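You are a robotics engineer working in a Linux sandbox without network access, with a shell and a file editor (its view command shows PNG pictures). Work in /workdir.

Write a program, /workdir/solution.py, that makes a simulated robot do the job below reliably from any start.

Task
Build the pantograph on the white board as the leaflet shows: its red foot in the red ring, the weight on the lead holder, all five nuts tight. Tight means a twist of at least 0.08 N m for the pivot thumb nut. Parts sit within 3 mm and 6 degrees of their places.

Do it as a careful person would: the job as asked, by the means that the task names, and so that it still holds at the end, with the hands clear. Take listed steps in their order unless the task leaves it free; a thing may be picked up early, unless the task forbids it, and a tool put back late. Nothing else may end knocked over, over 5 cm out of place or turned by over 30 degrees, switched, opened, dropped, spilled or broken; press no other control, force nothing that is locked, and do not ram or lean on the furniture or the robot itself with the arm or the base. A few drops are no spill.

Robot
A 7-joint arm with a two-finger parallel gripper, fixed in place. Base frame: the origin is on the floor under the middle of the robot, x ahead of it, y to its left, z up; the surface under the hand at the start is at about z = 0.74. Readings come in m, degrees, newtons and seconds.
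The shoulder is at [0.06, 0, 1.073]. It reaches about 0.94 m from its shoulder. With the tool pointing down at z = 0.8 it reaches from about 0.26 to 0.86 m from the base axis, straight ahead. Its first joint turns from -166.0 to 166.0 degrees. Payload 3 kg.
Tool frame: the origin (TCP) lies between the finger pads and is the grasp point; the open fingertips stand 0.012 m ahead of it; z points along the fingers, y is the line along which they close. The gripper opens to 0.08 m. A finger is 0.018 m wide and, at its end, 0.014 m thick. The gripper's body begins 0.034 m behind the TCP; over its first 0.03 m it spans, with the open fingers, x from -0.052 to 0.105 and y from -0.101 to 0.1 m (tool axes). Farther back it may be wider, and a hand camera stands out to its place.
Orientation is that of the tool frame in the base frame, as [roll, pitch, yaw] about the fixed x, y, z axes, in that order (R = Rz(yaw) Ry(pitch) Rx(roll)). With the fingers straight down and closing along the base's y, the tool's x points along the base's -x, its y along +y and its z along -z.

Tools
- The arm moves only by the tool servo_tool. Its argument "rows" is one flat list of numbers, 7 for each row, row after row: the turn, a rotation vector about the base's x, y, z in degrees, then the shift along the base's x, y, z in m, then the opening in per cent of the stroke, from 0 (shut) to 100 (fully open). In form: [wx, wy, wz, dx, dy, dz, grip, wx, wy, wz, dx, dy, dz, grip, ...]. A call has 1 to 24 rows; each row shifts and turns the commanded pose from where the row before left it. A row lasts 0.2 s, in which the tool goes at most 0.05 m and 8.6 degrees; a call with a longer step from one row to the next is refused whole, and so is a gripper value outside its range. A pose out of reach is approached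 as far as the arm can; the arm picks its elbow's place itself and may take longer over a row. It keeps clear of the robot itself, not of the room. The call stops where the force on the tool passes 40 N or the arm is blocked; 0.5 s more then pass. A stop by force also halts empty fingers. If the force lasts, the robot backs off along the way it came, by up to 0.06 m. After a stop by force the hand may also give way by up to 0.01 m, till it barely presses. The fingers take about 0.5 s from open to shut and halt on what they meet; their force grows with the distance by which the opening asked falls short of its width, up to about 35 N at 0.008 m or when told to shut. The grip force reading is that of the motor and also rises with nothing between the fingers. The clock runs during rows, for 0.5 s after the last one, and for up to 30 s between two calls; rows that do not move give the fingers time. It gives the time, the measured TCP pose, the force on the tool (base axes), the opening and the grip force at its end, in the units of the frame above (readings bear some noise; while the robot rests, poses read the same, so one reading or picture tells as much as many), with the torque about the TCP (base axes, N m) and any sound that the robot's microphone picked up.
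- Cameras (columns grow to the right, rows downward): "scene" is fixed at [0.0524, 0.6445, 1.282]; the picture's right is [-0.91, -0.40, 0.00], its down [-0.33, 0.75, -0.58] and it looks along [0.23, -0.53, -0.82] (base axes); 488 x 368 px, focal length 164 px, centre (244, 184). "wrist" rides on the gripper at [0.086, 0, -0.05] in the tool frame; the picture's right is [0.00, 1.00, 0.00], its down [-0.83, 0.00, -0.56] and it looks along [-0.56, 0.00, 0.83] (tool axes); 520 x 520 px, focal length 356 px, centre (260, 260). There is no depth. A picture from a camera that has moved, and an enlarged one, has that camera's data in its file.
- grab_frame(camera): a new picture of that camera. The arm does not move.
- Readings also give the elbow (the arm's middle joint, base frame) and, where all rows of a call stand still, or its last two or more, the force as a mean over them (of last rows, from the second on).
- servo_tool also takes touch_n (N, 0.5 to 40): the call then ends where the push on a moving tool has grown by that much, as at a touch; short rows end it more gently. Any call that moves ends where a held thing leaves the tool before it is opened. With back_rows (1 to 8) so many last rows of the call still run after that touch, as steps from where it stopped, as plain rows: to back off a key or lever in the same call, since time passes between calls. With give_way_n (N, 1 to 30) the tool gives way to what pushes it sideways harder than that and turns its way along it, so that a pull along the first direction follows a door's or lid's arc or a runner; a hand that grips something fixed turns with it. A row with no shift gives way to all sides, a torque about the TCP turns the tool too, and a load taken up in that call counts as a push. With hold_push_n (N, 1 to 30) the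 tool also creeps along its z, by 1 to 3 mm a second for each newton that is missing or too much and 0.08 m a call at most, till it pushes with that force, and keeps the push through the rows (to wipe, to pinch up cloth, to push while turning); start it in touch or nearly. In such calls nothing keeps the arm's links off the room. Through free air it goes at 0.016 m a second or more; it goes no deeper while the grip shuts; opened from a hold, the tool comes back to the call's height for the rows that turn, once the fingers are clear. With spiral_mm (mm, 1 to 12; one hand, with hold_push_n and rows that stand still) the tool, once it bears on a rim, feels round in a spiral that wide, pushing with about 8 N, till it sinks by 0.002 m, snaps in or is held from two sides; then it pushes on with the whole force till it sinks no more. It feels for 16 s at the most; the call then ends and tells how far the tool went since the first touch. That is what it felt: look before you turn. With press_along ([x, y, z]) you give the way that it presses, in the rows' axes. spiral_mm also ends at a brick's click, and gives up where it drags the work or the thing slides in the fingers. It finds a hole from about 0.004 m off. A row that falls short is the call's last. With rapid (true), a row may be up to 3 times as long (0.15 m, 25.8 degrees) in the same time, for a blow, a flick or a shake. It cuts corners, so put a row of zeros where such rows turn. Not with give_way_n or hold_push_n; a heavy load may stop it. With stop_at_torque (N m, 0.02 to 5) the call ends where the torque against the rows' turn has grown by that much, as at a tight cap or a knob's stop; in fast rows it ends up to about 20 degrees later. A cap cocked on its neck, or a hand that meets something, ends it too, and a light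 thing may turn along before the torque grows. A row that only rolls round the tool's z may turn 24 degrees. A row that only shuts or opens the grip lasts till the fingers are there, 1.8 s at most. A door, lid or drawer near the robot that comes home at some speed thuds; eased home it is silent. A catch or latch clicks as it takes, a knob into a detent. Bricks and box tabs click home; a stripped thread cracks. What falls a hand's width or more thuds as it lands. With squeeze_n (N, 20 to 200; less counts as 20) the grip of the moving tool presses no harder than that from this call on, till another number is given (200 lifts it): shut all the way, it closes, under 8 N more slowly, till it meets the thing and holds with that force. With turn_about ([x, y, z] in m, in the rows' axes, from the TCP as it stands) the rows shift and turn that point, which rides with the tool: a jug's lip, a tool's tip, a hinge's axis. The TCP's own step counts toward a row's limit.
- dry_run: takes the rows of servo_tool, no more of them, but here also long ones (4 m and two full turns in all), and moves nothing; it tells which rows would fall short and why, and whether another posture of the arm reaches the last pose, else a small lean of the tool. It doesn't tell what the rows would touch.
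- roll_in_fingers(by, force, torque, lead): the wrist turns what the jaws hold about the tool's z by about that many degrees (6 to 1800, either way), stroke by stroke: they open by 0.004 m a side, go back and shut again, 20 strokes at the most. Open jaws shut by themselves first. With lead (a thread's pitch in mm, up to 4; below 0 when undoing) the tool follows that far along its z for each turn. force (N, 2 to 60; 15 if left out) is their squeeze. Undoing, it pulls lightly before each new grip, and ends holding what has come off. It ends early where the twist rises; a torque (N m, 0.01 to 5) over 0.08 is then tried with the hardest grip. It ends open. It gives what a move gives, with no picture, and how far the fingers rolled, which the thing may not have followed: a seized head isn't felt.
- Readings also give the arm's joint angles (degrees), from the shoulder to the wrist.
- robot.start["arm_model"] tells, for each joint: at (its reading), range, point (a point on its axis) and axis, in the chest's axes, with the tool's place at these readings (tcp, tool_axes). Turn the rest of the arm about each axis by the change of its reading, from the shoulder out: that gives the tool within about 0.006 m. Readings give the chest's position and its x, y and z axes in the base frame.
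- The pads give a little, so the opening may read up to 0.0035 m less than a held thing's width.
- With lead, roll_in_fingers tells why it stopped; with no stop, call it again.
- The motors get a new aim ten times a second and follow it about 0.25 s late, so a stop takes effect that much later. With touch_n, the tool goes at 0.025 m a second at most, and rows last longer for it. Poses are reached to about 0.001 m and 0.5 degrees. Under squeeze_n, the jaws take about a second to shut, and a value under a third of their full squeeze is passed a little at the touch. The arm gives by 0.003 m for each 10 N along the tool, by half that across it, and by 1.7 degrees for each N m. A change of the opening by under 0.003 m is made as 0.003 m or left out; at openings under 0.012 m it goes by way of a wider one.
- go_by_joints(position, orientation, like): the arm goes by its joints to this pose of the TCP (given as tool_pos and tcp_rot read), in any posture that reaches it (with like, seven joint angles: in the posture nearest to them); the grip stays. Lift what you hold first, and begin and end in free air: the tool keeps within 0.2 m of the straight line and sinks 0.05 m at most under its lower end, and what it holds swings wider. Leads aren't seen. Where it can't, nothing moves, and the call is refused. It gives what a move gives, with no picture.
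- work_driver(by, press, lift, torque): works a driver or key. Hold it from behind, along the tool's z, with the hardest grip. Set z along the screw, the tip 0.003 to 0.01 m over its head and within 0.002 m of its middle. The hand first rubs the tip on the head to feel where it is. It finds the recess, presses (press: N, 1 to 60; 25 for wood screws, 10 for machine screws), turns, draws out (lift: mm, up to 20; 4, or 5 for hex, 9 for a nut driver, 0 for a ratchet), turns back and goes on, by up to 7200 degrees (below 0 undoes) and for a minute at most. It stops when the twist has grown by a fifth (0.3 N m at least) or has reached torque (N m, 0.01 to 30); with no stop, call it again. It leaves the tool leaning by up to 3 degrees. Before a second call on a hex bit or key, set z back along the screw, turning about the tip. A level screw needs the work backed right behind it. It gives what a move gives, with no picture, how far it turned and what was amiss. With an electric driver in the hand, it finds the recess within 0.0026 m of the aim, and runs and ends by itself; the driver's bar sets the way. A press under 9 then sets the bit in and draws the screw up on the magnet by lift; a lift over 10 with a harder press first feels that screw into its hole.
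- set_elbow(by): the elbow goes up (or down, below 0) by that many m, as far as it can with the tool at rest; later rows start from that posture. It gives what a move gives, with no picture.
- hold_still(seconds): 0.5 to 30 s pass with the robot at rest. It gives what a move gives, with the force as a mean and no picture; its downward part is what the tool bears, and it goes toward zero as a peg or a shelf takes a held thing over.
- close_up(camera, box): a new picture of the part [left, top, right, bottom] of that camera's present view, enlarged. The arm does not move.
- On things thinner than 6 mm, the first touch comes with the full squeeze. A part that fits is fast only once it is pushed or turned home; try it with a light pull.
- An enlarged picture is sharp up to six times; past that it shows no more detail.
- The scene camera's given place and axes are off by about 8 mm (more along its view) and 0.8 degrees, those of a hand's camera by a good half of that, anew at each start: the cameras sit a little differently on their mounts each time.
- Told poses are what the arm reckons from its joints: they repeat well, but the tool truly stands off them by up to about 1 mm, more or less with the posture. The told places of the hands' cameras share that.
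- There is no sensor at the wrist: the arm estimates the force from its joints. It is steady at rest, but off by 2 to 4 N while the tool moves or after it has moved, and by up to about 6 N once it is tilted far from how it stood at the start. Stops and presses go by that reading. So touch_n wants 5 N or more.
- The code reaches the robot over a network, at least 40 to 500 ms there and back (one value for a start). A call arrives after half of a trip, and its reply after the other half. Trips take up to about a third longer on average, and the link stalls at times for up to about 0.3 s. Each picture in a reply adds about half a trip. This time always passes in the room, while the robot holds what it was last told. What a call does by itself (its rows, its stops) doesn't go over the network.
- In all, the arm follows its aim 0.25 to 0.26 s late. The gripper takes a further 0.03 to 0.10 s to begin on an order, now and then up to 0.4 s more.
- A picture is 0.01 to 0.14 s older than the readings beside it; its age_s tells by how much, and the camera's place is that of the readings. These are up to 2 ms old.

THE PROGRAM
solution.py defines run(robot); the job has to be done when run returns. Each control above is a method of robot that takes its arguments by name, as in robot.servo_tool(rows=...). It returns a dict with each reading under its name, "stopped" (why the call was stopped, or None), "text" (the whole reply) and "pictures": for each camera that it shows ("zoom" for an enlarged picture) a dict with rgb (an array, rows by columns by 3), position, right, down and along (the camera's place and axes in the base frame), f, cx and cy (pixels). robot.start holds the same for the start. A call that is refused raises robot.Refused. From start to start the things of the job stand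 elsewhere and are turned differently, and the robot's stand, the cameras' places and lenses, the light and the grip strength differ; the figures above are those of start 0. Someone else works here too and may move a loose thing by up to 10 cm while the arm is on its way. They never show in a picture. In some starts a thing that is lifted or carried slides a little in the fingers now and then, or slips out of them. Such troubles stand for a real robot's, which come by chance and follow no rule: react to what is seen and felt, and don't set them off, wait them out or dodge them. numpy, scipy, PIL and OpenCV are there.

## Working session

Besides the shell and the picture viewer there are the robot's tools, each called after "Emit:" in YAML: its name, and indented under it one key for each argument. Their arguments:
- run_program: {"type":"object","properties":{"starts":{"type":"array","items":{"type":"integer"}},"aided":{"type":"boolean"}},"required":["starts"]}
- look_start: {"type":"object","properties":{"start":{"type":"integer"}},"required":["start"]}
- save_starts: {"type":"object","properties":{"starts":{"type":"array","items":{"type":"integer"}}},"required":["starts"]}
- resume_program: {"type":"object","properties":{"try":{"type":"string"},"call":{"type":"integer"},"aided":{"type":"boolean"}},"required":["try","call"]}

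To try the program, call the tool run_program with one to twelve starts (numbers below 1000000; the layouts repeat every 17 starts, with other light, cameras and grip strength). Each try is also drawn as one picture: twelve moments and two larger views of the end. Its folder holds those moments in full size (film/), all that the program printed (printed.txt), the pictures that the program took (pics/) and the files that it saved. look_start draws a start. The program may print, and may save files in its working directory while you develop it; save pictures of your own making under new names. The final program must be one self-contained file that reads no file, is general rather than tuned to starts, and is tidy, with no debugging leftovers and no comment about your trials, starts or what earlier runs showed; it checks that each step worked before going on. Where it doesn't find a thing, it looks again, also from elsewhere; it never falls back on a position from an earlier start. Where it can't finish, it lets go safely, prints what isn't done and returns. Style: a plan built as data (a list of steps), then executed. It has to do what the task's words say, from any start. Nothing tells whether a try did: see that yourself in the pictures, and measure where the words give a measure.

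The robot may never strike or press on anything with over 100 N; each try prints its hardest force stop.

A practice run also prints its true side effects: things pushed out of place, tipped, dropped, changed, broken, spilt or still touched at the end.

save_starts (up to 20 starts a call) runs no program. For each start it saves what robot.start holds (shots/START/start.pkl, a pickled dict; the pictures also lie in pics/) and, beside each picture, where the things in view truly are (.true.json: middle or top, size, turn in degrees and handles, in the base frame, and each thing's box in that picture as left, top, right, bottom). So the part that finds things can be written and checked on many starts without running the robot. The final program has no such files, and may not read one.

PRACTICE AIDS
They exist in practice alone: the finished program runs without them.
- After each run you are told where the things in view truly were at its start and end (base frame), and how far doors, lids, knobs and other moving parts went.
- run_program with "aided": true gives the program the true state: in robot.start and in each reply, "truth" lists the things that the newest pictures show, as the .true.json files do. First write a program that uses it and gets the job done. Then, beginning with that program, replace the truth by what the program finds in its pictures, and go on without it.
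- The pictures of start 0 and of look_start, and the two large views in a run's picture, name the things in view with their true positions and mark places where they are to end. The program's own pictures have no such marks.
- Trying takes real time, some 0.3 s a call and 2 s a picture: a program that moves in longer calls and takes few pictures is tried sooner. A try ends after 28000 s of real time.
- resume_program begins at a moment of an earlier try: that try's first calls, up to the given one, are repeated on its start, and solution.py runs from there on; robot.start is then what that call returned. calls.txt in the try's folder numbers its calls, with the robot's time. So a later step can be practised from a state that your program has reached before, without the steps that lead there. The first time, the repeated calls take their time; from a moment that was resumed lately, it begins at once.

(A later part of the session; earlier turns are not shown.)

```bash
cd /workdir && cat dev/src/f_spot.py dev/src/g_bench.py dev/src/h_plan.py
```

```text
# ---------------------------------------------------------------------------------------------
# Spotting parts in wide views
# ---------------------------------------------------------------------------------------------

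SEARCH_LOW, SEARCH_HIGH = np.array([-520.0, -235.0]), np.array([520.0, 240.0])

# Log red over green, green over blue and green, against those of the tray, and their spreads.
COLOURS = {
    "pale": ((0.04, 0.04, -0.1), (0.08, 0.10, 0.7)),
    "dark": ((0.14, -0.06, -0.7), (0.06, 0.08, 0.45)),
    "brass": ((0.08, 0.65, -0.3), (0.15, 0.24, 0.9)),
    "grey": ((-0.11, -0.20, -0.4), (0.055, 0.08, 0.6)),
    "black": ((-0.14, -0.27, -1.4), (0.08, 0.10, 0.4)),
    "blue": ((-0.38, -0.78, -0.9), (0.22, 0.2, 0.7)),
    "red": ((0.8, -0.3, -0.9), (0.3, 0.25, 0.9)),
}


def tones(log):
    return np.stack([log[..., 0] - log[..., 1], log[..., 1] - log[..., 2], log[..., 1]], -1)


def tray_tone(views):
    """The colour of the bare tray, which all other colours are judged against."""
    points = np.concatenate([plane_grid((x, 0), (105, 160), TRAY_Z, 5).reshape(-1, 3) for x in (-320, 320)])
    seen = np.concatenate([tones(sample(v.log, v.project(points)[None])[0])[v.sees(points)] for v in views])
    return np.array([np.median(seen[:, 0]), np.median(seen[:, 1]), np.percentile(seen[:, 2], 70)])


def likeness(log, colour, tone):
    middle, spread = COLOURS[colour]
    return np.exp(-0.5 * (((tones(log) - tone - middle) / spread) ** 2).sum(-1)).astype(np.float32)


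def colour_at(views, points, colour, tone):
    """How like the colour these points are, in the view where they are most like it."""
    values = [likeness(sample(v.log, v.project(points)[None])[0], colour, tone)[v.sees(points)] for v in views]
    return max([float(v.mean()) for v in values if len(v) >= 3], default=0.0)


def overhead(views, shape, tone, step):
    """The views redrawn from above at the height of the shape's top: grid, likeness of colour and edge field."""
    z = TRAY_Z + shape.top
    coarse = plane_grid((SEARCH_LOW + SEARCH_HIGH) / 2, (SEARCH_HIGH - SEARCH_LOW) / 2, z, 10.0).reshape(-1, 3)
    covered = coarse[np.any([view.inside(view.project(coarse)) for view in views], 0)]
    low, high = covered[:, :2].min(0), covered[:, :2].max(0)
    grid = plane_grid((low + high) / 2, (high - low) / 2 + 10, z, step)
    layers, total = 0.0, 1e-6
    for view in views:
        log = sample(view.log, view.project(grid))
        shown = cv2.erode(view.sees(grid).astype(np.float32), np.ones((5, 5), np.uint8))
        weight = (shown * unit(view.eye - grid)[..., 2] ** 8)[..., None].astype(np.float32)
        layers = layers + weight * np.dstack([likeness(log, shape.colour, tone), edge_field(colour_boost(log), 1.0)])
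        total = total + weight
    layers = layers / total
    return grid, layers[..., 0].copy(), layers[..., 1:].copy()


def peaks(score, least, apart, most=12):
    score, found = score.copy(), []
    while len(found) < most and score.max() > least:
        row, column = np.unravel_index(score.argmax(), score.shape)
        found.append((float(score[row, column]), row, column))
        cv2.circle(score, (int(column), int(row)), int(apart), -1.0, -1)
    return found


def spot_round(views, shape, tone):
    """Scores and middles of what looks like this round part, by its colour and its rim."""
    grid, like, field = overhead(views, shape, tone, 1.0)
    radius = shape.width / 2
    x, y = np.meshgrid(*[np.arange(-24.0, 25.0)] * 2)
    distance = np.hypot(x, y) + 1e-6

    def mean_over(image, mask, weights=1.0):
        kernel = (mask * weights / mask.sum()).astype(np.float32)
        return cv2.filter2D(image, -1, kernel, borderType=cv2.BORDER_CONSTANT)

    score = (mean_over(like, (distance < radius - 1) & (distance > 0.4 * radius))
             - mean_over(like, (distance > radius + 5) & (distance < radius + 9)))
    if shape is not HOLDER:
        wanted = doubled(np.dstack([x, y]) / distance[..., None])
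        score += sum(mean_over(field[..., k], np.abs(distance - radius) < 0.8, wanted[..., k]) for k in (0, 1))
    return [(value, grid[row, column], 0.0) for value, row, column in peaks(score, 0.3, 1.5 * radius + 4)]


def spot_bar(views, shape, tone, step=1.5):
    """Scores, middles and bearings of what looks like this bar, by its four edges and its colour."""
    grid, like, field = overhead(views, shape, tone, step)
    length, half = (shape.slabs[-1][1] - shape.slabs[0][0]) / step, shape.width / 2 / step
    rows, columns = like.shape
    size = int(np.hypot(rows, columns))
    best, yaws = np.zeros(like.shape, np.float32), np.zeros(like.shape)
    for yaw in np.arange(0, 180, 180 / length * 1.5):
        warp = cv2.getRotationMatrix2D((columns / 2, rows / 2), yaw, 1.0)
        warp[:, 2] += ((size - columns) / 2, (size - rows) / 2)
        ends = cv2.warpAffine(field @ doubled(towards(yaw)).astype(np.float32), warp, (size, size))
        sides = cv2.blur(-ends, (int(length), 1))
        ends = cv2.blur(ends, (3, int(2 * half)))
        sides = [np.roll(sides, round(k * half), 0) for k in (-1, 1)]
        ends = [np.roll(ends, round(k * length / 2), 1) for k in (-1, 1)]
        inner = cv2.blur(cv2.warpAffine(like, warp, (size, size)), (int(length), int(1.5 * half)))
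        score = (0.4 * sum(sides) + 0.5 * np.minimum(*sides) + 0.3 * sum(ends)) * np.minimum(2 * inner, 1)
        score = cv2.warpAffine(score, warp, (columns, rows), flags=cv2.WARP_INVERSE_MAP | cv2.INTER_LINEAR)
        yaws[score > best] = yaw
        best = np.maximum(best, score)
    return [(value, grid[row, column], yaws[row, column]) for value, row, column in peaks(best, 0.35, 20, 5)]


# ---------------------------------------------------------------------------------------------
# What lies where, and how much room it leaves
# ---------------------------------------------------------------------------------------------

STOCK = {LONG_DARK: 1, LONG_PALE: 1, SHORT_DARK: 1, SHORT_PALE: 1, HOLDER: 1, WEIGHT: 1, WASHER: 4, NUT: 5}
LEAST_SCORE = {"pale": 0.6, "dark": 0.6, "blue": 0.3, "grey": 0.7, "black": 0.7, "brass": 0.5}

# What is fixed to the kit's tray and board: middle, half size and top.
STAND = np.array([-315.0, 110.0])
PEGS = [np.array([-385.0, y]) for y in (-105, -45, 15, 75)]
PEG_SHOULDER = -2.0
FIXTURES = [((-250, -95), (20, 5), -2), ((250, -80), (20, 5), 11), ((250, 75), (20, 5), 11),
            ((315, -25), (20, 5), 2), ((315, -95), (20, 5), 2), ((-201, 0), (6, 18), 0), ((201, 0), (6, 18), 0),
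            (STAND, (12, 12), 23), (POST, (9, 9), 8), (POST, (2.5, 2.5), 20), (RING, (8, 8), 4),
            *[(peg, (3, 3), 3) for peg in PEGS]]
WRIST_BOXES = [((-27, -101, -100), (27, 101, -34)), ((-52, -22, -100), (0, 22, -46)),
               ((0, -25, -100), (112, 25, -47)), ((-55, -55, -260), (55, 55, -100))]


def hand_boxes(opening):
    half = opening / 2
    fingers = [((-wide, half + inner, top), (wide, half + outer, tip)) for inner, outer, wide, top, tip in FINGER_BOXES]
    others = [((low[0], -high[1], low[2]), (high[0], -low[1], high[2])) for low, high in fingers]
    return np.array(fingers + others + WRIST_BOXES, float)


def corners_of(boxes):
    picks = np.array([[i, j, k] for i in (0, 1) for j in (0, 1) for k in (0, 1)], bool)
    return np.where(picks, boxes[:, None, 1], boxes[:, None, 0])


def fixed_points():
    points = [box_points((x - a, y - b, TRAY_Z), (x + a, y + b, top), 4.0) for (x, y), (a, b), top in FIXTURES]
    for (a, b), z in ((BOARD_HALF, 0.0), (TRAY_HALF, TRAY_Z)):
        points += [np.linspace((s * a, -b, z), (s * a, b, z), 60) for s in (-1, 1)]
        points += [np.linspace((-a, s * b, z), (a, s * b, z), 150) for s in (-1, 1)]
    return np.concatenate(points)


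def room_behind(points):
    """Distance to the space behind the tray, which is left to the leaflet and whatever else lies there."""
    x, y, z = np.moveaxis(points, -1, 0)
    leaflet = np.max([0.9 * (176 + 0.5 * (z - TABLE_Z) - y), z - 260, x - 290, -380 - x], 0)
    return np.minimum(leaflet, np.maximum(174 - y, z - 25))


def room(frame, boxes, obstacles):
    """For each box that rides on the frame, its distance to the floor or the nearest obstacle."""
    corners = apply(frame, corners_of(boxes))
    free = np.minimum(corners[..., 2] - floor_at(corners), room_behind(corners)).min(1)
    local = apply(inverse(frame), obstacles)
    local = local[((local > boxes[:, 0].min(0) - 30) & (local < boxes[:, 1].max(0) + 30)).all(1)]
    outside = np.maximum(np.maximum(boxes[:, None, 0] - local, local - boxes[:, None, 1]), 0)
    return np.minimum(free, np.sqrt((outside ** 2).sum(-1).min(1, initial=900.0)))


@dataclass(eq=False)
class Part:
    shape: Shape
    place: np.ndarray
    score: float = 1.0
    fitted: bool = False

    @property
    def middle(self):
        return apply(self.place, self.shape.middle)

    @property
    def tilt(self):
        return angle_between(self.place[:3, 2], UP)

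    def covers(self, point, margin):
        """Whether the point lies over or under the part."""
        outline = apply(self.place, self.shape.hull())
        return np.linalg.norm(outline[:, :2] - point[:2], axis=1).min() < margin


def resting_height(shape, xy):
    """Height of a round part's underside where it stands upright."""
    if shape is WASHER and min(np.linalg.norm(xy - peg) for peg in PEGS) < 4:
        return PEG_SHOULDER
    return float(floor_at(xy))


def marks_seen(views, shape, place, tone):
    return sum(colour_at(views, apply(place, ring(x, radius, z)), colour, tone)
               for x, radius, z, colour in shape.marks) / max(len(shape.marks), 1)


def fit_bar(views, shape, middle, yaw, tone, tilts=((0, 0), (0, -4), (0, 4))):
    """The pose of a bar that lies about there, either way round, and its agreement with the views."""
    doubt, fits = [8, 8, 8, 1, 3, 3], []
    guesses = [posed(shape, middle, turn([0, 0, yaw]) @ turn([0, pitch, 0]) @ turn([roll, 0, 0])) for roll, pitch in tilts]
    first = locate(views, shape, guesses, 5, 22, doubt, step=2.0, tries=2)[0]
    for place in (first, first @ flat_pose((2 * shape.middle[0], 0), 0, 180)):
        offsets = np.outer(np.arange(-60.0, 60.1), place[:3, 0])
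        scores = sum(edge_scores(view, shape, place, offsets, 1.0) for view in views)
        for _, _, index in peaks(scores[None] + 1.0, 0.0, 4, 2):
            there = refine(views, shape, shifted(place, offsets[index]), doubt, (2.5, 1.6, 1.0, 0.6, 0.4))
            score = agreement(views, shape, there)
            fits.append((score + 0.5 * marks_seen(views, shape, there, tone), score, there))
    _, score, place = max(fits, key=lambda fit: fit[0])
    return place, score


def fit_round(views, shape, guess):
    """The pose of a round part that lies about there, any way up, and its agreement with the views."""
    middle, fits = apply(guess, shape.middle), []
    axes = [axis for axis in all_directions(150) if shape in (NUT, HOLDER) or axis[2] > -0.1]
    for tried, along, free in (([UP], 16, 5), ([-UP] * (shape is NUT), 16, 5), (axes, 36, 20)):
        if tried and (len(tried) == 1 or max(fit for fit, _ in fits) < 0.75):
            guesses = [posed(shape, middle, upright(axis)) for axis in tried]
            place, fit = locate(views, shape, guesses, 8, along, [5, 5, 5, free, free, 1], tries=6)
            outside = apply(place, shape.hull())
            sunk = (floor_at(outside) - outside[:, 2]).max()
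            fits.append((fit - np.clip(0.1 * (sunk - 1.5), 0, 0.25), place))
    fit, place = max(fits, key=lambda entry: entry[0])
    middle, axis = apply(place, shape.middle), place[:3, 2]
    if shape in (WASHER, WEIGHT) and axis[2] < 0:
        axis = -axis
    if abs(axis[2]) > np.cos(np.radians(5)) and shape is not HOLDER:
        axis = np.sign(axis[2]) * UP
    place = posed(shape, middle, upright(axis))
    rest = resting_height(shape, middle[:2])
    if axis[2] == 1 and abs(place[2, 3] - rest) < 2.5:
        place = refine(views, shape, flat_pose(middle, rest), [2, 2, 0.01, 0.01, 0.01, 0.01])
    return place, fit


class Bench:
    """The parts as last seen."""

    def __init__(self):
        self.parts, self.dismissed, self.tone, self.fixed = [], [], None, fixed_points()

    def loose(self, shape):
        return [part for part in self.parts if part.shape is shape and not part.fitted]

    def likeliest(self, shape):
        def merit(part):
            return part.score - sum(other.shape is shape and np.linalg.norm(other.middle - part.middle) < 15
                                    for other in self.dismissed)

        return max(self.loose(shape), key=merit, default=None)

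    def dismiss(self, part):
        self.parts = [other for other in self.parts if other is not part]
        self.dismissed.append(part)

    def confirm(self, part):
        """Drops what was taken for another part in the same place."""
        self.parts = [other for other in self.parts if other is part or other.fitted or other.shape.slabs
                      or part.shape.slabs or np.linalg.norm((other.middle - part.middle)[:2]) > 11]

    def obstacles(self, without=None):
        return np.concatenate([self.fixed] + [apply(p.place, p.shape.hull()) for p in self.parts if p is not without])

    def in_front_of(self, part):
        """The shapes and poses of the parts that may hide some of this one."""
        return [(p.shape, p.place) for p in self.parts if p is not part and (p.fitted or p.shape.slabs or p.shape is HOLDER)
                and np.linalg.norm(p.middle - part.middle) < 250]

    def explained(self, views, shape, score, middle, yaw):
        """Whether something known accounts for what was spotted there."""
        if shape.slabs:
            return any(p.shape.slabs and p.shape.colour == shape.colour
                       and all(p.covers(middle + s * towards(yaw), 6) for s in (-40, 0, 40)) for p in self.parts)
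        known = [(p.shape, p.place) for p in self.parts
                 if not p.shape.slabs and (p.fitted or p.shape is shape or p.score > score + 0.3)]
        known += [(SLEEVE, p.place @ pose((2 * PITCH, 0, -19))) for p in self.parts if p.shape is LONG_DARK]
        eye = max((view.eye for view in views), key=lambda eye: unit(eye - middle)[2])
        return room_behind(middle) < -5 or any(
            other.hides(apply(inverse(place), eye), apply(inverse(place), [middle + 0.1 * (middle - eye)]), -1.0)[0]
            for other, place in known + [(POST_SEAT, flat_pose(POST, 0))])

    def take_stock(self, views, shapes=tuple(STOCK)):
        """Forgets the loose parts of these shapes that the views should show, and notes those that they do."""
        self.parts = [p for p in self.parts if p.fitted or p.shape not in shapes
                      or not any(view.sees(apply(p.place, p.shape.hull(20.0)), 12).all() for view in views)]
        shapes = [s for s in shapes if sum(p.fitted and p.shape is s for p in self.parts) < STOCK[s]]
        for shape in (s for s in shapes if s.slabs):
            for score, middle, yaw in spot_bar(views, shape, self.tone):
                if score > LEAST_SCORE[shape.colour] and not self.explained(views, shape, score, middle, yaw):
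                    place, fit = fit_bar(views, shape, middle - BAR_THICK / 2 * UP, yaw, self.tone)
                    if fit > 0.45:
                        self.parts = [p for p in self.parts if p.shape is not shape] + [Part(shape, place, score)]
                        break
        spotted = [(*spot, shape) for shape in shapes if not shape.slabs for spot in spot_round(views, shape, self.tone)]
        if HOLDER in shapes:
            spotted.append((LEAST_SCORE["blue"], np.array([*STAND, TRAY_Z + HOLDER.top]), 0.0, HOLDER))
        for score, middle, yaw, shape in sorted(spotted, key=lambda spot: -spot[0]):
            if score >= LEAST_SCORE[shape.colour] and not self.explained(views, shape, score, middle, yaw):
                self.parts.append(Part(shape, flat_pose(middle, resting_height(shape, middle[:2])), score))


# ---------------------------------------------------------------------------------------------
# Choosing where the hand goes
# ---------------------------------------------------------------------------------------------

FLOOR_GAP = 1.3
LEANS = (0, 12, -12, 22, -20, 32, -27, 42, 50)


def crowding(arm, tool, opening, obstacles):
    """The cost of a pose: endless where the hand cannot go, small where it has room."""
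    if not arm.reaches(tool):
        return np.inf
    free = room(tool, hand_boxes(opening), obstacles)
    if free[:4].min() < 0.4 or free[4:].min() < 3:
        return np.inf
    lean = angle_between(tool[:3, 2], -UP)
    return (np.exp(-free[:4] / 2.5).sum() + np.exp(-free[4:] / 6).sum() + lean / 60
            + (abs(arm.wrist_turn(tool) - 45) / 150) ** 4)


def above_floor(tool, opening):
    """The pose, lifted if the fingertips would not clear the floor."""
    tips = apply(tool, corners_of(hand_boxes(opening)[:4])).reshape(-1, 3)
    return raised(tool, max(0.0, FLOOR_GAP - (tips[:, 2] - floor_at(tips)).min()))


def grasps(part, leans):
    """Poses and openings with which the hand could take the part."""
    shape, axis = part.shape, part.place[:3, 2]
    if shape.slabs:
        holds = [(side * part.place[:3, 1], apply(part.place, (PITCH / 2 + side * offset, 0, BAR_THICK / 2)), cost)
                 for side in (-1, 1) for offset, cost in ((18, 0), (12, 0.2), (24, 0.3), (0, 0.6), (36, 0.8))]
    else:
        level = unit(np.cross(axis, UP)) if 1 < part.tilt < 179 else unit(np.cross(axis, (1, 0, 0)))
        closings = [turn(angle * axis) @ level for angle in range(0, 360, 15)]
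        holds = [(closing, part.middle, 3 * abs(closing[2])) for closing in closings if abs(closing[2]) < 0.3]
    for closing, point, cost in holds:
        down = -axis if shape.slabs else unit(closing[2] * closing - UP)
        for lean in leans:
            along = turn(lean * closing) @ down
            tool = pose(point + shape.grip * UP, np.array([np.cross(closing, along), closing, along]).T)
            for spare, tight in ((13, 0), (7, 0.4)):
                yield above_floor(tool, shape.width + spare), shape.width + spare, cost + tight


def placings(shape, goal, hold):
    """Tool poses that put the held part at the goal, turned any way that its shape allows."""
    if shape.slabs:
        turns = [np.eye(4)] + [flat_pose((PITCH, 0), 0, 180)] * (shape is SHORT_DARK)
    else:
        turns = [flat_pose((0, 0), 0, angle) for angle in range(0, 360, 15)]
    return [(goal @ change @ inverse(hold), 0.0) for change in turns]


def set_downs(shape, spot, hold, heading):
    """Tool poses that put the held part down on the spot, and the cost of the tilt that each leaves it with."""
    level = np.degrees(np.arctan2(hold[0, 2], -hold[2, 2]))
    for lean in {float(np.clip(level, low, high)) for low, high in ((-28, 50), (-22, 44), (-12, 36))}:
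        for swing in (0, 45, -45, 90, 135, 180):
            tool = pose(rotation=hand_rotation(heading + swing, lean))
            place = tool @ hold
            offset = np.array([*spot, float(floor_at(spot)) + 0.3]) - apply(place, shape.middle) * [1, 1, 0]
            tool = shifted(tool, offset - apply(place, shape.hull())[:, 2].min() * UP)
            tilt = angle_between(place[:3, 2], UP)
            yield above_floor(tool, shape.width + 10), min(tilt, 20) / 6 + tilt / 25


def best_of(arm, options, opening, obstacles):
    """The cost and the pose of the best among pairs of a pose and its own cost."""
    best = (np.inf, None)
    for tool, cost in sorted(options, key=lambda option: option[1]):
        if cost >= best[0]:
            break
        best = min(best, (cost + crowding(arm, tool, opening, obstacles), tool), key=lambda option: option[0])
    return best


def choose_grasp(arm, part, leans, endings, obstacles):
    """The grasp that does best together with one of the endings that it allows, or None."""
    takes = [(cost + crowding(arm, tool, opening, obstacles), tool, opening)
             for tool, opening, cost in grasps(part, leans)]
    best, chosen = np.inf, None
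    for cost, tool, opening in sorted(takes, key=lambda take: take[0]):
        if cost >= best - 0.3:
            break
        cost += best_of(arm, endings(inverse(tool) @ part.place), part.shape.width + 8, obstacles)[0]
        if cost < best:
            best, chosen = cost, (tool, opening)
    return chosen


def free_spot(arm, near, obstacles):
    """A place on the tray with room all round, in easy reach."""
    spots = np.concatenate([plane_grid((x, 0), (90, 130), TRAY_Z, 10).reshape(-1, 3) for x in (-315, 315)])
    raised_points = obstacles[obstacles[:, 2] > TRAY_Z + 1]

    def merit(spot):
        free = np.linalg.norm(raised_points[:, :2] - spot[:2], axis=1).min()
        far = np.linalg.norm(apply(arm.kit, spot)[:2] - SHOULDER[:2])
        return min(free, 70) - 0.03 * np.linalg.norm(spot - near) - 0.4 * max(0, far - 640, 420 - far)

    return max(spots, key=merit)[:2]


def centred(shape, hold):
    """The hold once the pads have centred the part; a round part's y axis is laid along their line."""
    across = np.array([0.0, np.sign(hold[1, 1]) if shape.slabs else 1.0, 0.0])
    axis = unit(hold[:3, 2] * [1, 0, 1])
    rotation = np.array([np.cross(across, axis), across, axis]).T
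    point = apply(inverse(hold), (0, 0, 0)) * [1, 0, 0] if shape.slabs else np.array(shape.middle, float)
    return squared(shape, pose(apply(hold, point) * [1, 0, 1] - rotation @ point, rotation))


def squared(shape, hold):
    """The hold, with a flat round part that is all but square to the fingers taken as just so."""
    if shape in (WASHER, NUT, WEIGHT) and angle_between(hold[:3, 2], -UP) < 3:
        return pose(hold[:3, 3], hand_rotation(0))
    return hold
```

```bash
cd /workdir && cat dev/src/i_work.py dev/src/j_run.py dev/debug.py dev/build.py
```

```text
# ---------------------------------------------------------------------------------------------
# Looking at parts, taking them and fitting them
# ---------------------------------------------------------------------------------------------

TRAY_ENDS = [(-320, 70), (-320, -90), (320, -90), (320, 70)]
WHOLE_KIT = [(-400, -130), (-400, 90), (-150, 50), (-150, -110), (150, -110), (150, 50), (400, 90), (400, -130)]
THREAD_PITCH, TIGHT = 1.0, 0.15


class Worker:
    """Handles one part at a time."""

    def __init__(self, robot):
        self.arm, self.bench = Arm(robot), Bench()
        self.held, self.hold, self.taken_from = None, None, None
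        self.placed = {}

    # -- Moving ---------------------------------------------------------------------------------

    def clearance(self, tool, obstacles):
        free = room(tool, hand_boxes(self.arm.opening), obstacles).min()
        return min(free, room(tool @ self.hold, self.held.shape.boxes(), obstacles).min()) if self.held else free

    def check_hold(self, stopped=None):
        """Raises if the fingers have lost their part, which is then looked for under them."""
        if self.held and (abs(self.arm.width - self.held.shape.width) > 4.5 or "left" in (stopped or "")):
            part, self.held = self.held, None
            part.place = self.arm.tool @ self.hold
            part.place = raised(part.place, floor_at(part.middle) + 8 - part.middle[2])
            part.score = 3.0
            raise Trouble(f"the {part.shape.name} is not in the fingers")

    def go(self, *targets, **options):
        """A move that has to arrive, with whatever is held."""
        stopped = self.arm.move(*targets, **options)
        self.check_hold(stopped)
        shift, twist = gap(self.arm.tool, targets[-1])
        if stopped or np.linalg.norm(shift) > 5 or np.linalg.norm(twist) > 3:
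            raise Trouble(f"the hand did not get there: {stopped or 'out of reach'}")

    def lower(self, tool, touch):
        """Goes down to the pose till it touches. Returns how far above the pose it ends."""
        stopped = self.arm.move(tool, step=3.0, touch_n=touch)
        self.check_hold(stopped)
        return self.arm.tool[2, 3] - tool[2, 3] if stopped else 0.0

    def travel(self, goal):
        """Goes up, across and down, no higher than it takes to clear everything."""
        start, obstacles = self.arm.aim, self.bench.obstacles(self.held)
        for lift in (0, 10, 20, 35, 55, 80, 120, 180, 260):
            level = min(start[2, 3], goal[2, 3]) + lift
            first, last = (raised(tool, max(0.0, level - tool[2, 3])) for tool in (start, goal))
            for aside in (0, 60, 130):
                way = self.arm.between(first, last, 15.0, 4.0)
                way = [shifted(tool, [0, -aside * np.sin(np.pi * (k + 1) / len(way)), 0]) for k, tool in enumerate(way)]
                if all(self.clearance(tool, obstacles) > 10 for tool in [first] + way):
                    if first[2, 3] > start[2, 3] + 1:
                        self.go(first, step=25.0)
                    self.go(*way[::-2][::-1])
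                    if last[2, 3] > goal[2, 3] + 1:
                        self.go(goal, step=15.0)
                    return
        raise Trouble("there is no free way for the hand")

    def look(self, point, distance, leans, avoid=(), border=None):
        """A picture of the point from the first viewpoint with room, turned well away from the headings to avoid."""
        arm, obstacles = self.arm, self.bench.obstacles()
        headings = [arm.outward(point) + swing for swing in (0, 45, -45, 90, -85, 135, 180)]
        headings = [h for h in headings if all(abs(wrap(h - other)) > 50 for other in avoid)]
        headings.sort(key=lambda h: abs(arm.wrist_turn(pose(point, hand_rotation(h))) - arm.wrist_turn(arm.aim)))
        for farther in (0, 40, 90):
            for lean in leans:
                for heading in headings:
                    tool = arm.looking(point, distance + farther, heading, lean)
                    if arm.reaches(tool) and self.clearance(tool, obstacles) > 15:
                        self.travel(tool)
                        return arm.photo() if border is None else arm.photo(point, border)
        raise Trouble("there is no viewpoint within reach")

    def stand_off(self, tool, offset):
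        """Goes to the pose shifted along its own axes, or as near to that as there is room and reach."""
        obstacles = self.bench.obstacles(self.held)
        for share in (1.0, 0.5, 0.0):
            for lift in range(0, 61, 6):
                goal = raised(tool @ pose(np.multiply(offset, (share, share, 1))), lift)
                if self.arm.reaches(goal) and self.clearance(goal, obstacles) > 10:
                    return self.travel(goal)
        return self.travel(raised(tool, 45))

    def home_in(self, tool):
        """Goes to the pose, and once more if the arm misses it by more than it usually does."""
        for _ in range(3):
            self.go(tool, step=12.0)
            shift, twist = gap(self.arm.tool, tool)
            if np.linalg.norm(shift[:2]) < 0.7 and abs(twist[2]) < 0.35:
                break

    # -- Finding --------------------------------------------------------------------------------

    def survey(self, centres):
        self.arm.grip(80.0)
        views = [self.look(np.array([*centre, TRAY_Z]), 330, (28, 18, 8, -4)) for centre in centres]
        if self.bench.tone is None:
            self.bench.tone = tray_tone(views)
        self.bench.take_stock(views)
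        print("stock", [(p.shape.name, round(p.score, 1), *p.middle[:2].round().astype(int).tolist()) for p in self.bench.parts if not p.fitted], file=_log)  #DBG

    def find(self, shape):
        """A loose part of this shape, measured from close by. Looks ever farther round where none is at hand."""
        last = self.bench.likeliest(shape)
        nearby = [last.middle[:2] + [0, y] for y in (-40, 40)] if last else TRAY_ENDS
        for centres in (None, nearby, WHOLE_KIT, TRAY_ENDS):
            if centres:
                self.survey(centres)
            for _ in range(len(self.bench.loose(shape)) + 1):
                part = self.bench.likeliest(shape)
                part = part and self.inspect(part)
                if part:
                    return part
        raise Trouble(f"no {shape.name} was found")

    def inspect(self, part):
        """Looks at the part from two sides. Returns it as it lies now, or None."""
        shape, bench = part.shape, self.bench
        self.arm.grip(80.0)
        size = np.ptp(shape.hull(), axis=0).max()
        above = self.look(part.middle, 170 + 0.5 * size, (30, 20, 10, 0, -10))
        bench.parts.remove(part)
        bench.take_stock([above], [s for s in STOCK if s is shape or not s.slabs])
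        near = [p for p in bench.loose(shape) if np.linalg.norm((p.middle - part.middle)[:2]) < 130]
        if not near:
            return None
        part = min(near, key=lambda p: np.linalg.norm(p.middle - part.middle))
        yaw = bearing(part.place[:3, 0])
        avoid = [yaw, yaw + 180] if shape.slabs else [heading_of(above.tool)]
        views = [above, self.look(part.middle, 140 + 0.4 * size, (0, 12, -10, 24), avoid, 0.5 * size + 25)]
        for view in views:
            view.blockers = bench.in_front_of(part)
        if shape.slabs:
            part.place, fit = fit_bar(views, shape, part.middle, yaw, bench.tone)
        else:
            part.place, fit = fit_round(views, shape, part.place)
        report("inspect", part, fit, views)  #DBG
        if fit < 0.5:
            bench.dismiss(part)
            return None
        bench.confirm(part)
        return part

    # -- Taking and letting go ------------------------------------------------------------------

    def take(self, part, grasp, opening):
        arm, shape = self.arm, part.shape
        hold = inverse(grasp) @ part.place
        arm.grip(opening)
        self.stand_off(grasp, (-50, 0, -70))
        view = arm.photo(apply(part.place, shape.hull(20.0)), 8)
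        view.blockers = self.bench.in_front_of(part)
        place, fit = locate([view], shape, [part.place], 4, 0, [2, 2, 0.3, 0.2, 0.2, 1], tries=1)
        report("before grasp", Part(shape, place), fit, [view], part.place)  #DBG
        if fit < 0.45:
            raise Trouble(f"the {shape.name} is no longer where it was")
        part.place = place
        grasp = above_floor(place @ inverse(hold), opening)
        self.travel(raised(grasp, 40 if shape is HOLDER else 25))
        self.home_in(raised(grasp, 14))
        if self.lower(grasp, 8) > 1.5:
            raise Trouble(f"the fingers met something beside the {shape.name}")
        arm.grip(0.0)
        self.held, self.hold, self.taken_from = part, centred(shape, inverse(arm.tool) @ place), place
        self.check_hold()
        self.go(raised(arm.aim, 45 if shape is HOLDER else 18), step=6.0)
        self.look_in_hand()

    def look_in_hand(self):
        """Measures how the part sits in the fingers. Returns by how many degrees it has turned there."""
        shape, before = self.held.shape, self.hold
        view = self.arm.photo(apply(self.arm.tool @ before, shape.hull(20.0)), 8)
        pads = apply(inverse(before), (0, 0, shape.grip))
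        for pitches, across, doubt in (((0,), 1.5, [1.5, 0.5, 0.5, 0.5, 2, 0.5]),
                                       (range(-24, 25, 3), 8, [4, 0.5, 4, 0.5, 6, 0.5])):
            guesses = [moved(view.tool @ before, pads, np.array([0, 0, 0, 0, pitch, 0])) for pitch in pitches]
            place, fit = locate([view], shape, guesses, across, 0, doubt, 0.8, 4)
            report("in hand", Part(shape, place), fit, [view], view.tool @ before)  #DBG
            if fit > (0.7 if len(pitches) == 1 else 0.5):
                self.hold = squared(shape, inverse(view.tool) @ place)
                return angle_between(before[:3, 2], self.hold[:3, 2])
        raise Trouble(f"the {shape.name} is not seen in the fingers")

    def let_go(self):
        part, arm = self.held, self.arm
        part.place, self.held = arm.tool @ self.hold, None
        arm.grip(part.shape.width + 8)
        self.go(raised(arm.aim, 45), step=10.0)

    def put_down(self, tool):
        self.travel(raised(tool, 45 if self.held.shape is HOLDER else 18))
        self.lower(tool, 6)
        self.let_go()

    def put_back(self):
        if self.held:
            self.put_down(raised(self.taken_from @ inverse(self.hold), 0.5))

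    def restage(self, part):
        """Moves a round part to a free spot within easy reach, and turns it as near to upright as the hand can."""
        arm, obstacles = self.arm, self.bench.obstacles(part)
        spot = free_spot(arm, part.middle, obstacles)

        def endings(hold):
            return set_downs(part.shape, spot, hold, arm.outward(spot))

        grasp = choose_grasp(arm, part, LEANS, endings, obstacles)
        if grasp is None:
            self.bench.dismissed.append(part)
            raise Trouble(f"the hand has no room to take the {part.shape.name}")
        self.take(part, *grasp)
        tool = best_of(arm, endings(self.hold), part.shape.width + 8, obstacles)[1]
        if tool is None:
            raise Trouble(f"the hand has no room to put the {part.shape.name} down")
        self.put_down(tool)
        part.score = 3.0

    def fetch(self, step):
        """Takes a part for the step, held so that it can be fitted."""
        goal = raised(step.goal(), step.drop)
        for _ in range(5):
            part = self.find(step.shape)
            grasp = None
            if step.shape is not NUT or part.tilt < 5:
                grasp = choose_grasp(self.arm, part, (0,) if step.shape is NUT else LEANS,
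                                     lambda hold: placings(step.shape, goal, hold), self.bench.obstacles(part))
            if grasp:
                return self.take(part, *grasp)
            if step.shape.slabs:
                break
            self.restage(part)
        raise Trouble(f"the {step.shape.name} cannot be taken as it lies")

    # -- Fitting --------------------------------------------------------------------------------

    def measure_seats(self, step, tool):
        """Where the step's seats truly are, seen from near the pose that the part goes on from."""
        views, found = [], []
        sideways, near = ((0, 32, -45), (0, -32, -45)), ((-50, 0, -step.travel - 45), (0, 0, -step.travel - 22))
        for offset in sideways if step.shape.slabs else near:
            self.stand_off(tool, offset)
            views.append(self.arm.photo([[*xy, step.seat.middle[2]] for xy in step.sites], 16))
            views[-1].blockers = [(step.shape, views[-1].tool @ self.hold)]
        for xy in step.sites:
            expected = flat_pose(xy, 0)
            place, fit = locate(views, step.seat, [expected], 6, 1, [4, 4, 0.4, 0.3, 0.3, 0.1], 0.8, 1, expected)
            report("seat", Part(step.seat, place), fit, views, expected)  #DBG
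            found.append(apply(place, step.seat.middle)[:2])
            if fit < 0.35 or np.linalg.norm(found[-1] - xy) > 5:
                raise Disturbed(f"the {step.seat.name} is not seen in its place")
        return found

    def goal_for(self, step, seats):
        """The part's pose on these seats. The short pale bar is aimed so that the long dark one will span both studs."""
        if step.shape is not SHORT_PALE:
            return step.goal(seats)
        apex = next(apply(p.place, (2 * PITCH, 0, 0))[:2] for p in self.placed.values() if p.shape is LONG_PALE)
        spread = np.degrees(np.arccos(min(1.0, np.linalg.norm(apex - seats[0]) / 2 / PITCH)))
        return flat_pose(seats[0], step.height, bearing(apex - seats[0]) - spread)

    def put_on(self, step, attempt):
        """Lowers the held part onto its seats. Returns the pose that it is to end in."""
        shape, nominal = step.shape, raised(step.goal(), step.drop)
        tool = best_of(self.arm, placings(shape, nominal, self.hold), shape.width + 8, self.bench.obstacles(self.held))[1]
        if tool is None:
            self.put_back()
            raise Trouble(f"the hand has no room to fit the {shape.name}")
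        turned = inverse(nominal) @ tool @ self.hold
        goal = self.goal_for(step, self.measure_seats(step, tool)) @ turned
        self.travel(raised(goal @ inverse(self.hold), step.travel + 12))
        self.look_in_hand()
        if shape is NUT and angle_between(self.hold[:3, 2], -UP) > 4:
            self.put_back()
            raise Trouble("the nut has turned in the fingers")
        tool = shifted(goal @ inverse(self.hold), 1.2 * (attempt > 1) * towards(137.5 * attempt))
        self.home_in(raised(tool, step.travel + 3))
        report_hover(self, goal)  #DBG
        short = step.drop + self.lower(raised(tool, step.drop), 6)
        print("lowered", round(short, 2), file=_log)  #DBG
        if short > step.enough or (shape.slabs and self.look_in_hand() > 1.5):
            self.go(raised(self.arm.aim, step.travel + 12), step=5.0)
            self.look_in_hand()
            raise Trouble(f"the {shape.name} did not go onto the {step.seat.name}")
        return goal

    def measure_seated(self, part, goal):
        """Whether the part lies at its goal, seen from where the hand is and, for a bar, from above."""
        views = [self.arm.photo(apply(goal, part.shape.hull(20.0)), 10)]
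        if part.shape.slabs:
            self.arm.grip(80.0)
            views.append(self.look(part.middle, 150 + np.ptp(part.shape.hull()[:, 0]) / 3, (30, 20, 10, 0)))
        sideways = 2.0 if part.shape.slabs or part.shape is HOLDER else 0.2
        place, fit = locate(views, part.shape, [goal], 5, 0, [sideways, sideways, 3, 0.5, 0.5, 1], 0.8, 1, goal)
        report("seated", Part(part.shape, place), fit, views, goal)  #DBG
        if fit < 0.45:
            return None
        part.place = place
        return part.middle[2] - apply(goal, part.shape.middle)[2]

    def tighten(self, part, goal):
        """Runs the nut down its stud till the twist rises, and sees that it has come home."""
        arm = self.arm
        part.place, self.held = arm.tool @ self.hold, None
        for by, torque in ((400, TIGHT), (1800, TIGHT), (720, TIGHT), (360, 0.8 * TIGHT), (360, 0.7 * TIGHT)):
            stopped = arm.roll(by, torque, THREAD_PITCH)
            height = self.measure_seated(part, goal)
            print("rolled", by, stopped, height, file=_log)  #DBG
            if height is None or height > 6.5:
                raise Trouble("the nut did not take the thread")
            if "torque" in (stopped or "") and height < 1.5:
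                return
        raise Trouble("the nut did not come tight")

    def fit(self, step, attempt):
        if not self.held:
            self.fetch(step)
        part, goal = self.held, self.put_on(step, attempt)
        if step.shape is NUT:
            self.tighten(part, goal)
            self.go(raised(self.arm.aim, 45), step=10.0)
        else:
            self.let_go()
            height = self.measure_seated(part, goal)
            if height is None or abs(height) > 1.8:
                part.score = 3.0
                raise Trouble(f"the {part.shape.name} is not seated")
        part.fitted, self.placed[step] = True, part

    def get_clear(self):
        """After a trouble: empty fingers open and rise clear."""
        arm = self.arm
        if not self.held:
            arm.grip(max(arm.width + 6, 20.0) if arm.width < 60 else 80.0)
            arm.move(raised(arm.aim, max(0.0, 110 - arm.tool[2, 3])), step=10.0)


# ---------------------------------------------------------------------------------------------
# The plan
# ---------------------------------------------------------------------------------------------

@dataclass(frozen=True, eq=False)
class Step:
    name: str
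    shape: Shape
    seat: Shape           # what the part goes onto
    sites: tuple          # where its one or two seats stand
    height: float         # of its underside once it is home
    travel: float         # how far it slides down its seats
    enough: float         # how near to home the hand has to bring it
    drop: float = 0.3     # how far above home it is let go
    yaw: float = 0.0      # where a bar with one seat points

    def goal(self, seats=None):
        """The part's pose on seats that stand at these places."""
        seats = self.sites if seats is None else seats
        if len(seats) == 1:
            return flat_pose(seats[0], self.height, self.yaw)
        along = unit(seats[1] - seats[0])
        return flat_pose((seats[0] + seats[1] - PITCH * along) / 2, self.height, bearing(along))


STUDS = {"left": LEFT, "top": APEX, "right": RIGHT, "red": RING}
SLANT = bearing(APEX - POST)
PLAN = [
    Step("long pale bar on the post", LONG_PALE, POST_SEAT, (POST,), 8, 12, 8, yaw=SLANT),
    Step("short pale bar with its red foot in the ring", SHORT_PALE, RING_SEAT, (RING,), 8, 4, 2.2, yaw=SLANT),
    *[Step(f"washer on the {name} stud", WASHER, BARE_STUD, (xy,), 15, 16, 12, 3.5) for name, xy in STUDS.items()],
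    Step("long dark bar on the top and right studs", LONG_DARK, WASHER_STUD, (APEX, RIGHT), 19, 12, 8),
    Step("short dark bar on the left and red studs", SHORT_DARK, WASHER_STUD, (LEFT, RING), 19, 12, 8),
    Step("nut tight on the post", NUT, POST_TIP, (POST,), 15, 5, 6.5),
    *[Step(f"nut tight on the {name} stud", NUT, STUD_TIP, (xy,), 26, 5, 6.5) for name, xy in STUDS.items()],
    Step("lead holder in the sleeve", HOLDER, SLEEVE, (LEAD,), 0, 37, 12, 1.0),
    Step("weight on the lead holder", WEIGHT, HOLDER_TOP, (LEAD,), 57.5, 22.5, 14, 1.0),
]
ATTEMPTS = 8


def carry_out(worker, step):
    print("STEP", step.name, file=_log)  #DBG
    for attempt in range(ATTEMPTS):
        try:
            return worker.fit(step, attempt)
        except Trouble as trouble:
            print(f"{step.name}: {trouble}")
            print("TROUBLE", trouble, file=_log)  #DBG
            worker.get_clear()
    raise Trouble(f"{ATTEMPTS} attempts failed")


def run(robot):
    worker = Worker(robot)
    spy(robot, worker)  #DBG
    try:
        find_board(worker.arm)
        worker.survey(TRAY_ENDS)
        for step in PLAN:
            carry_out(worker, step)
    except (Trouble, robot.Refused) as trouble:
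        print("Giving up:", trouble)
    for step in PLAN:
        if step not in worker.placed:
            print("Not done:", step.name)
            break  #DBG
    worker.put_back()
    worker.get_clear()
import pickle, os, copy
_log = open('trace.txt', 'w', buffering=1) if __name__ != 'lib' else None
_spy = dict(truth=[], worker=None, n=0, calls=0)
np.set_printoptions(suppress=True, linewidth=200)
def trace(control, arguments, reply):
    a = {k: (len(v) // 7 if k == 'rows' else v) for k, v in arguments.items()}
    extra = [l for l in reply['text'].splitlines() if not l.startswith(('t:', 'tool_pos', 'tcp_rot', 'wrist_force', 'ft_torque', 'gripper_width', 'grasp_force', 'joint angles', 'elbow', 'joints allow', 'chest', 'mean force'))]
    w = _spy['worker']
    p = (inverse(w.arm.kit) @ w.arm.measured) if w else tool_pose(reply)
    print('   #', _spy['calls'], reply['t'], control, a, p[:3, 3].round(1), 'h%.1f l%.1f' % (heading_of(p), angle_between(p[:3, 2], -UP)), 'F', reply['wrist_force'], 'T', reply['ft_torque'], 'w', reply['gripper_width'], reply['grasp_force'], 'q7', reply['joint angles'][6], ' | '.join(extra), file=_log, flush=True)
def overlay(view, items, gamma=0.75):
    im = (255 * (view.rgb / 255.) ** gamma).astype('u1')
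    for shape, place in items:
        for p in view.project(visible_edges(view, shape, place)[1]):
            cv2.circle(im, (int(p[0] * 16), int(p[1] * 16)), 20, (0, 255, 255), -1, cv2.LINE_AA, 4)
    return im
def spy(robot, worker):
    _spy['worker'] = worker
    for nm in ('grab_frame', 'close_up', 'servo_tool', 'roll_in_fingers', 'hold_still', 'dry_run', 'go_by_joints'):
        def wrapf(f):
            def g(**kw):
                _spy['calls'] += 1
                r = f(**kw)
                if r.get('truth'): _spy['truth'] = r['truth']
                return r
            return g
        setattr(robot, nm, wrapf(getattr(robot, nm)))
_names = {'long pale bar': 'long pale bar', 'short pale bar': 'short pale bar', 'long dark bar': 'long dark bar', 'short dark bar': 'short dark bar', 'washer': 'nylon washer', 'nut': 'pivot thumb nut', 'weight': 'ring weight', 'lead holder': 'lead holder'}
_centres = {'long pale bar': (120, 0, 7.5), 'short pale bar': (60, 0, 7.5), 'long dark bar': (121, 0, -0.5), 'short dark bar': (60, 0, 3.5), 'washer': (0, 0, 2), 'nut': (0, 0, 6), 'weight': (0, 0, 6), 'lead holder': (0, 0, 40)}
def _truth(shape, place):
    w = _spy['worker']
    if shape.name not in _names or not w: return ''
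    c = apply(place, _centres[shape.name])
    ts = [(apply(inverse(w.arm.kit), 1000 * np.array(t['centre'])), t) for t in _spy['truth'] if t['name'] == _names[shape.name]]
    if not ts: return ''
    p, t = min(ts, key=lambda e: np.linalg.norm(e[0] - c))
    return ' ERR %s' % (c - p).round(1) + (' yaw %.2f' % wrap(2 * (bearing(place[:3, 0]) + bearing(w.arm.kit[:3, 0]) - t['yaw'])) .__truediv__(2) if shape.slabs else '') + ' tilt %s' % t.get('tilt')
def report(tag, part, fit, views, before=None):
    _spy['n'] += 1
    s = '%03d %s %s fit %.2f at %s yaw %.2f tilt %.1f' % (_spy['n'], tag, part.shape.name, fit, part.place[:3, 3].round(1), bearing(part.place[:3, 0]), part.tilt)
    if before is not None:
        d = inverse(before) @ part.place; m = np.array(part.shape.middle, float)
        s += ' d %s %s' % ((apply(d, m) - m).round(2), turn_of(d[:3, :3]).round(2))
    print(s + _truth(part.shape, part.place), file=_log)
    cv2.imwrite('o%03d.jpg' % _spy['n'], np.hstack([cv2.resize(overlay(v, [(part.shape, part.place)]), (520, 520)) for v in views])[..., ::-1])
    keep = []
    for v in views:
        keep.append(dict(rgb=cv2.imencode('.png', v.rgb)[1], f=v.focal, c=v.centre, camera=v.camera, tool=v.tool, opening=v.opening, blockers=[(a.name, b) for a, b in v.blockers]))
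    pickle.dump(dict(tag=tag, shape=part.shape.name, place=part.place, before=before, fit=fit, views=keep, truth=_spy['truth'], kit=_spy['worker'].arm.kit, tone=_spy['worker'].bench.tone), open('r%03d.pkl' % _spy['n'], 'wb'))
def report_hover(w, goal):
    d = inverse(goal) @ w.arm.tool @ w.hold
    print('hover miss', d[:3, 3].round(2), turn_of(d[:3, :3]).round(2), file=_log)
def state_of(w):
    a = {k: v for k, v in w.arm.__dict__.items() if k not in ('robot', 'reply')}
    return dict(arm=a, parts=[(p.shape.name, p.place, p.score, p.fitted) for p in w.bench.parts], tone=w.bench.tone, held=w.bench.parts.index(w.held) if w.held else None, hold=w.hold, calls=_spy['calls'])
def restore(robot, state):
    shapes = {s.name: s for s in STOCK}
    if 'wrist' not in robot.start.get('pictures', {}):
        robot.start['pictures'] = robot.grab_frame(camera='wrist')['pictures']
    w = Worker(robot); spy(robot, w)
    w.arm.__dict__.update(state['arm']); _spy['calls'] = state['calls']
    w.bench.parts = [Part(shapes[n], p, s, f) for n, p, s, f in state['parts']]; w.bench.tone = state['tone']
    if state['held'] is not None: w.held, w.hold = w.bench.parts[state['held']], state['hold']
    return w
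import sys, glob, re
final = '--final' in sys.argv
extra = [a for a in sys.argv[1:] if not a.startswith('--')]
s = ''.join(open(f).read() for f in sorted(glob.glob('/workdir/dev/src/*.py')))
if final:
    s = ''.join(l for l in s.splitlines(True) if not l.rstrip().endswith('#DBG')).rstrip() + '\n'
else:
    s += '\n\n' + open('/workdir/dev/debug.py').read()
    for e in extra: s += '\n\n' + open(e).read()
open('/workdir/dev/lib.py' if '--lib' in sys.argv else '/workdir/solution.py', 'w').write(s)
```

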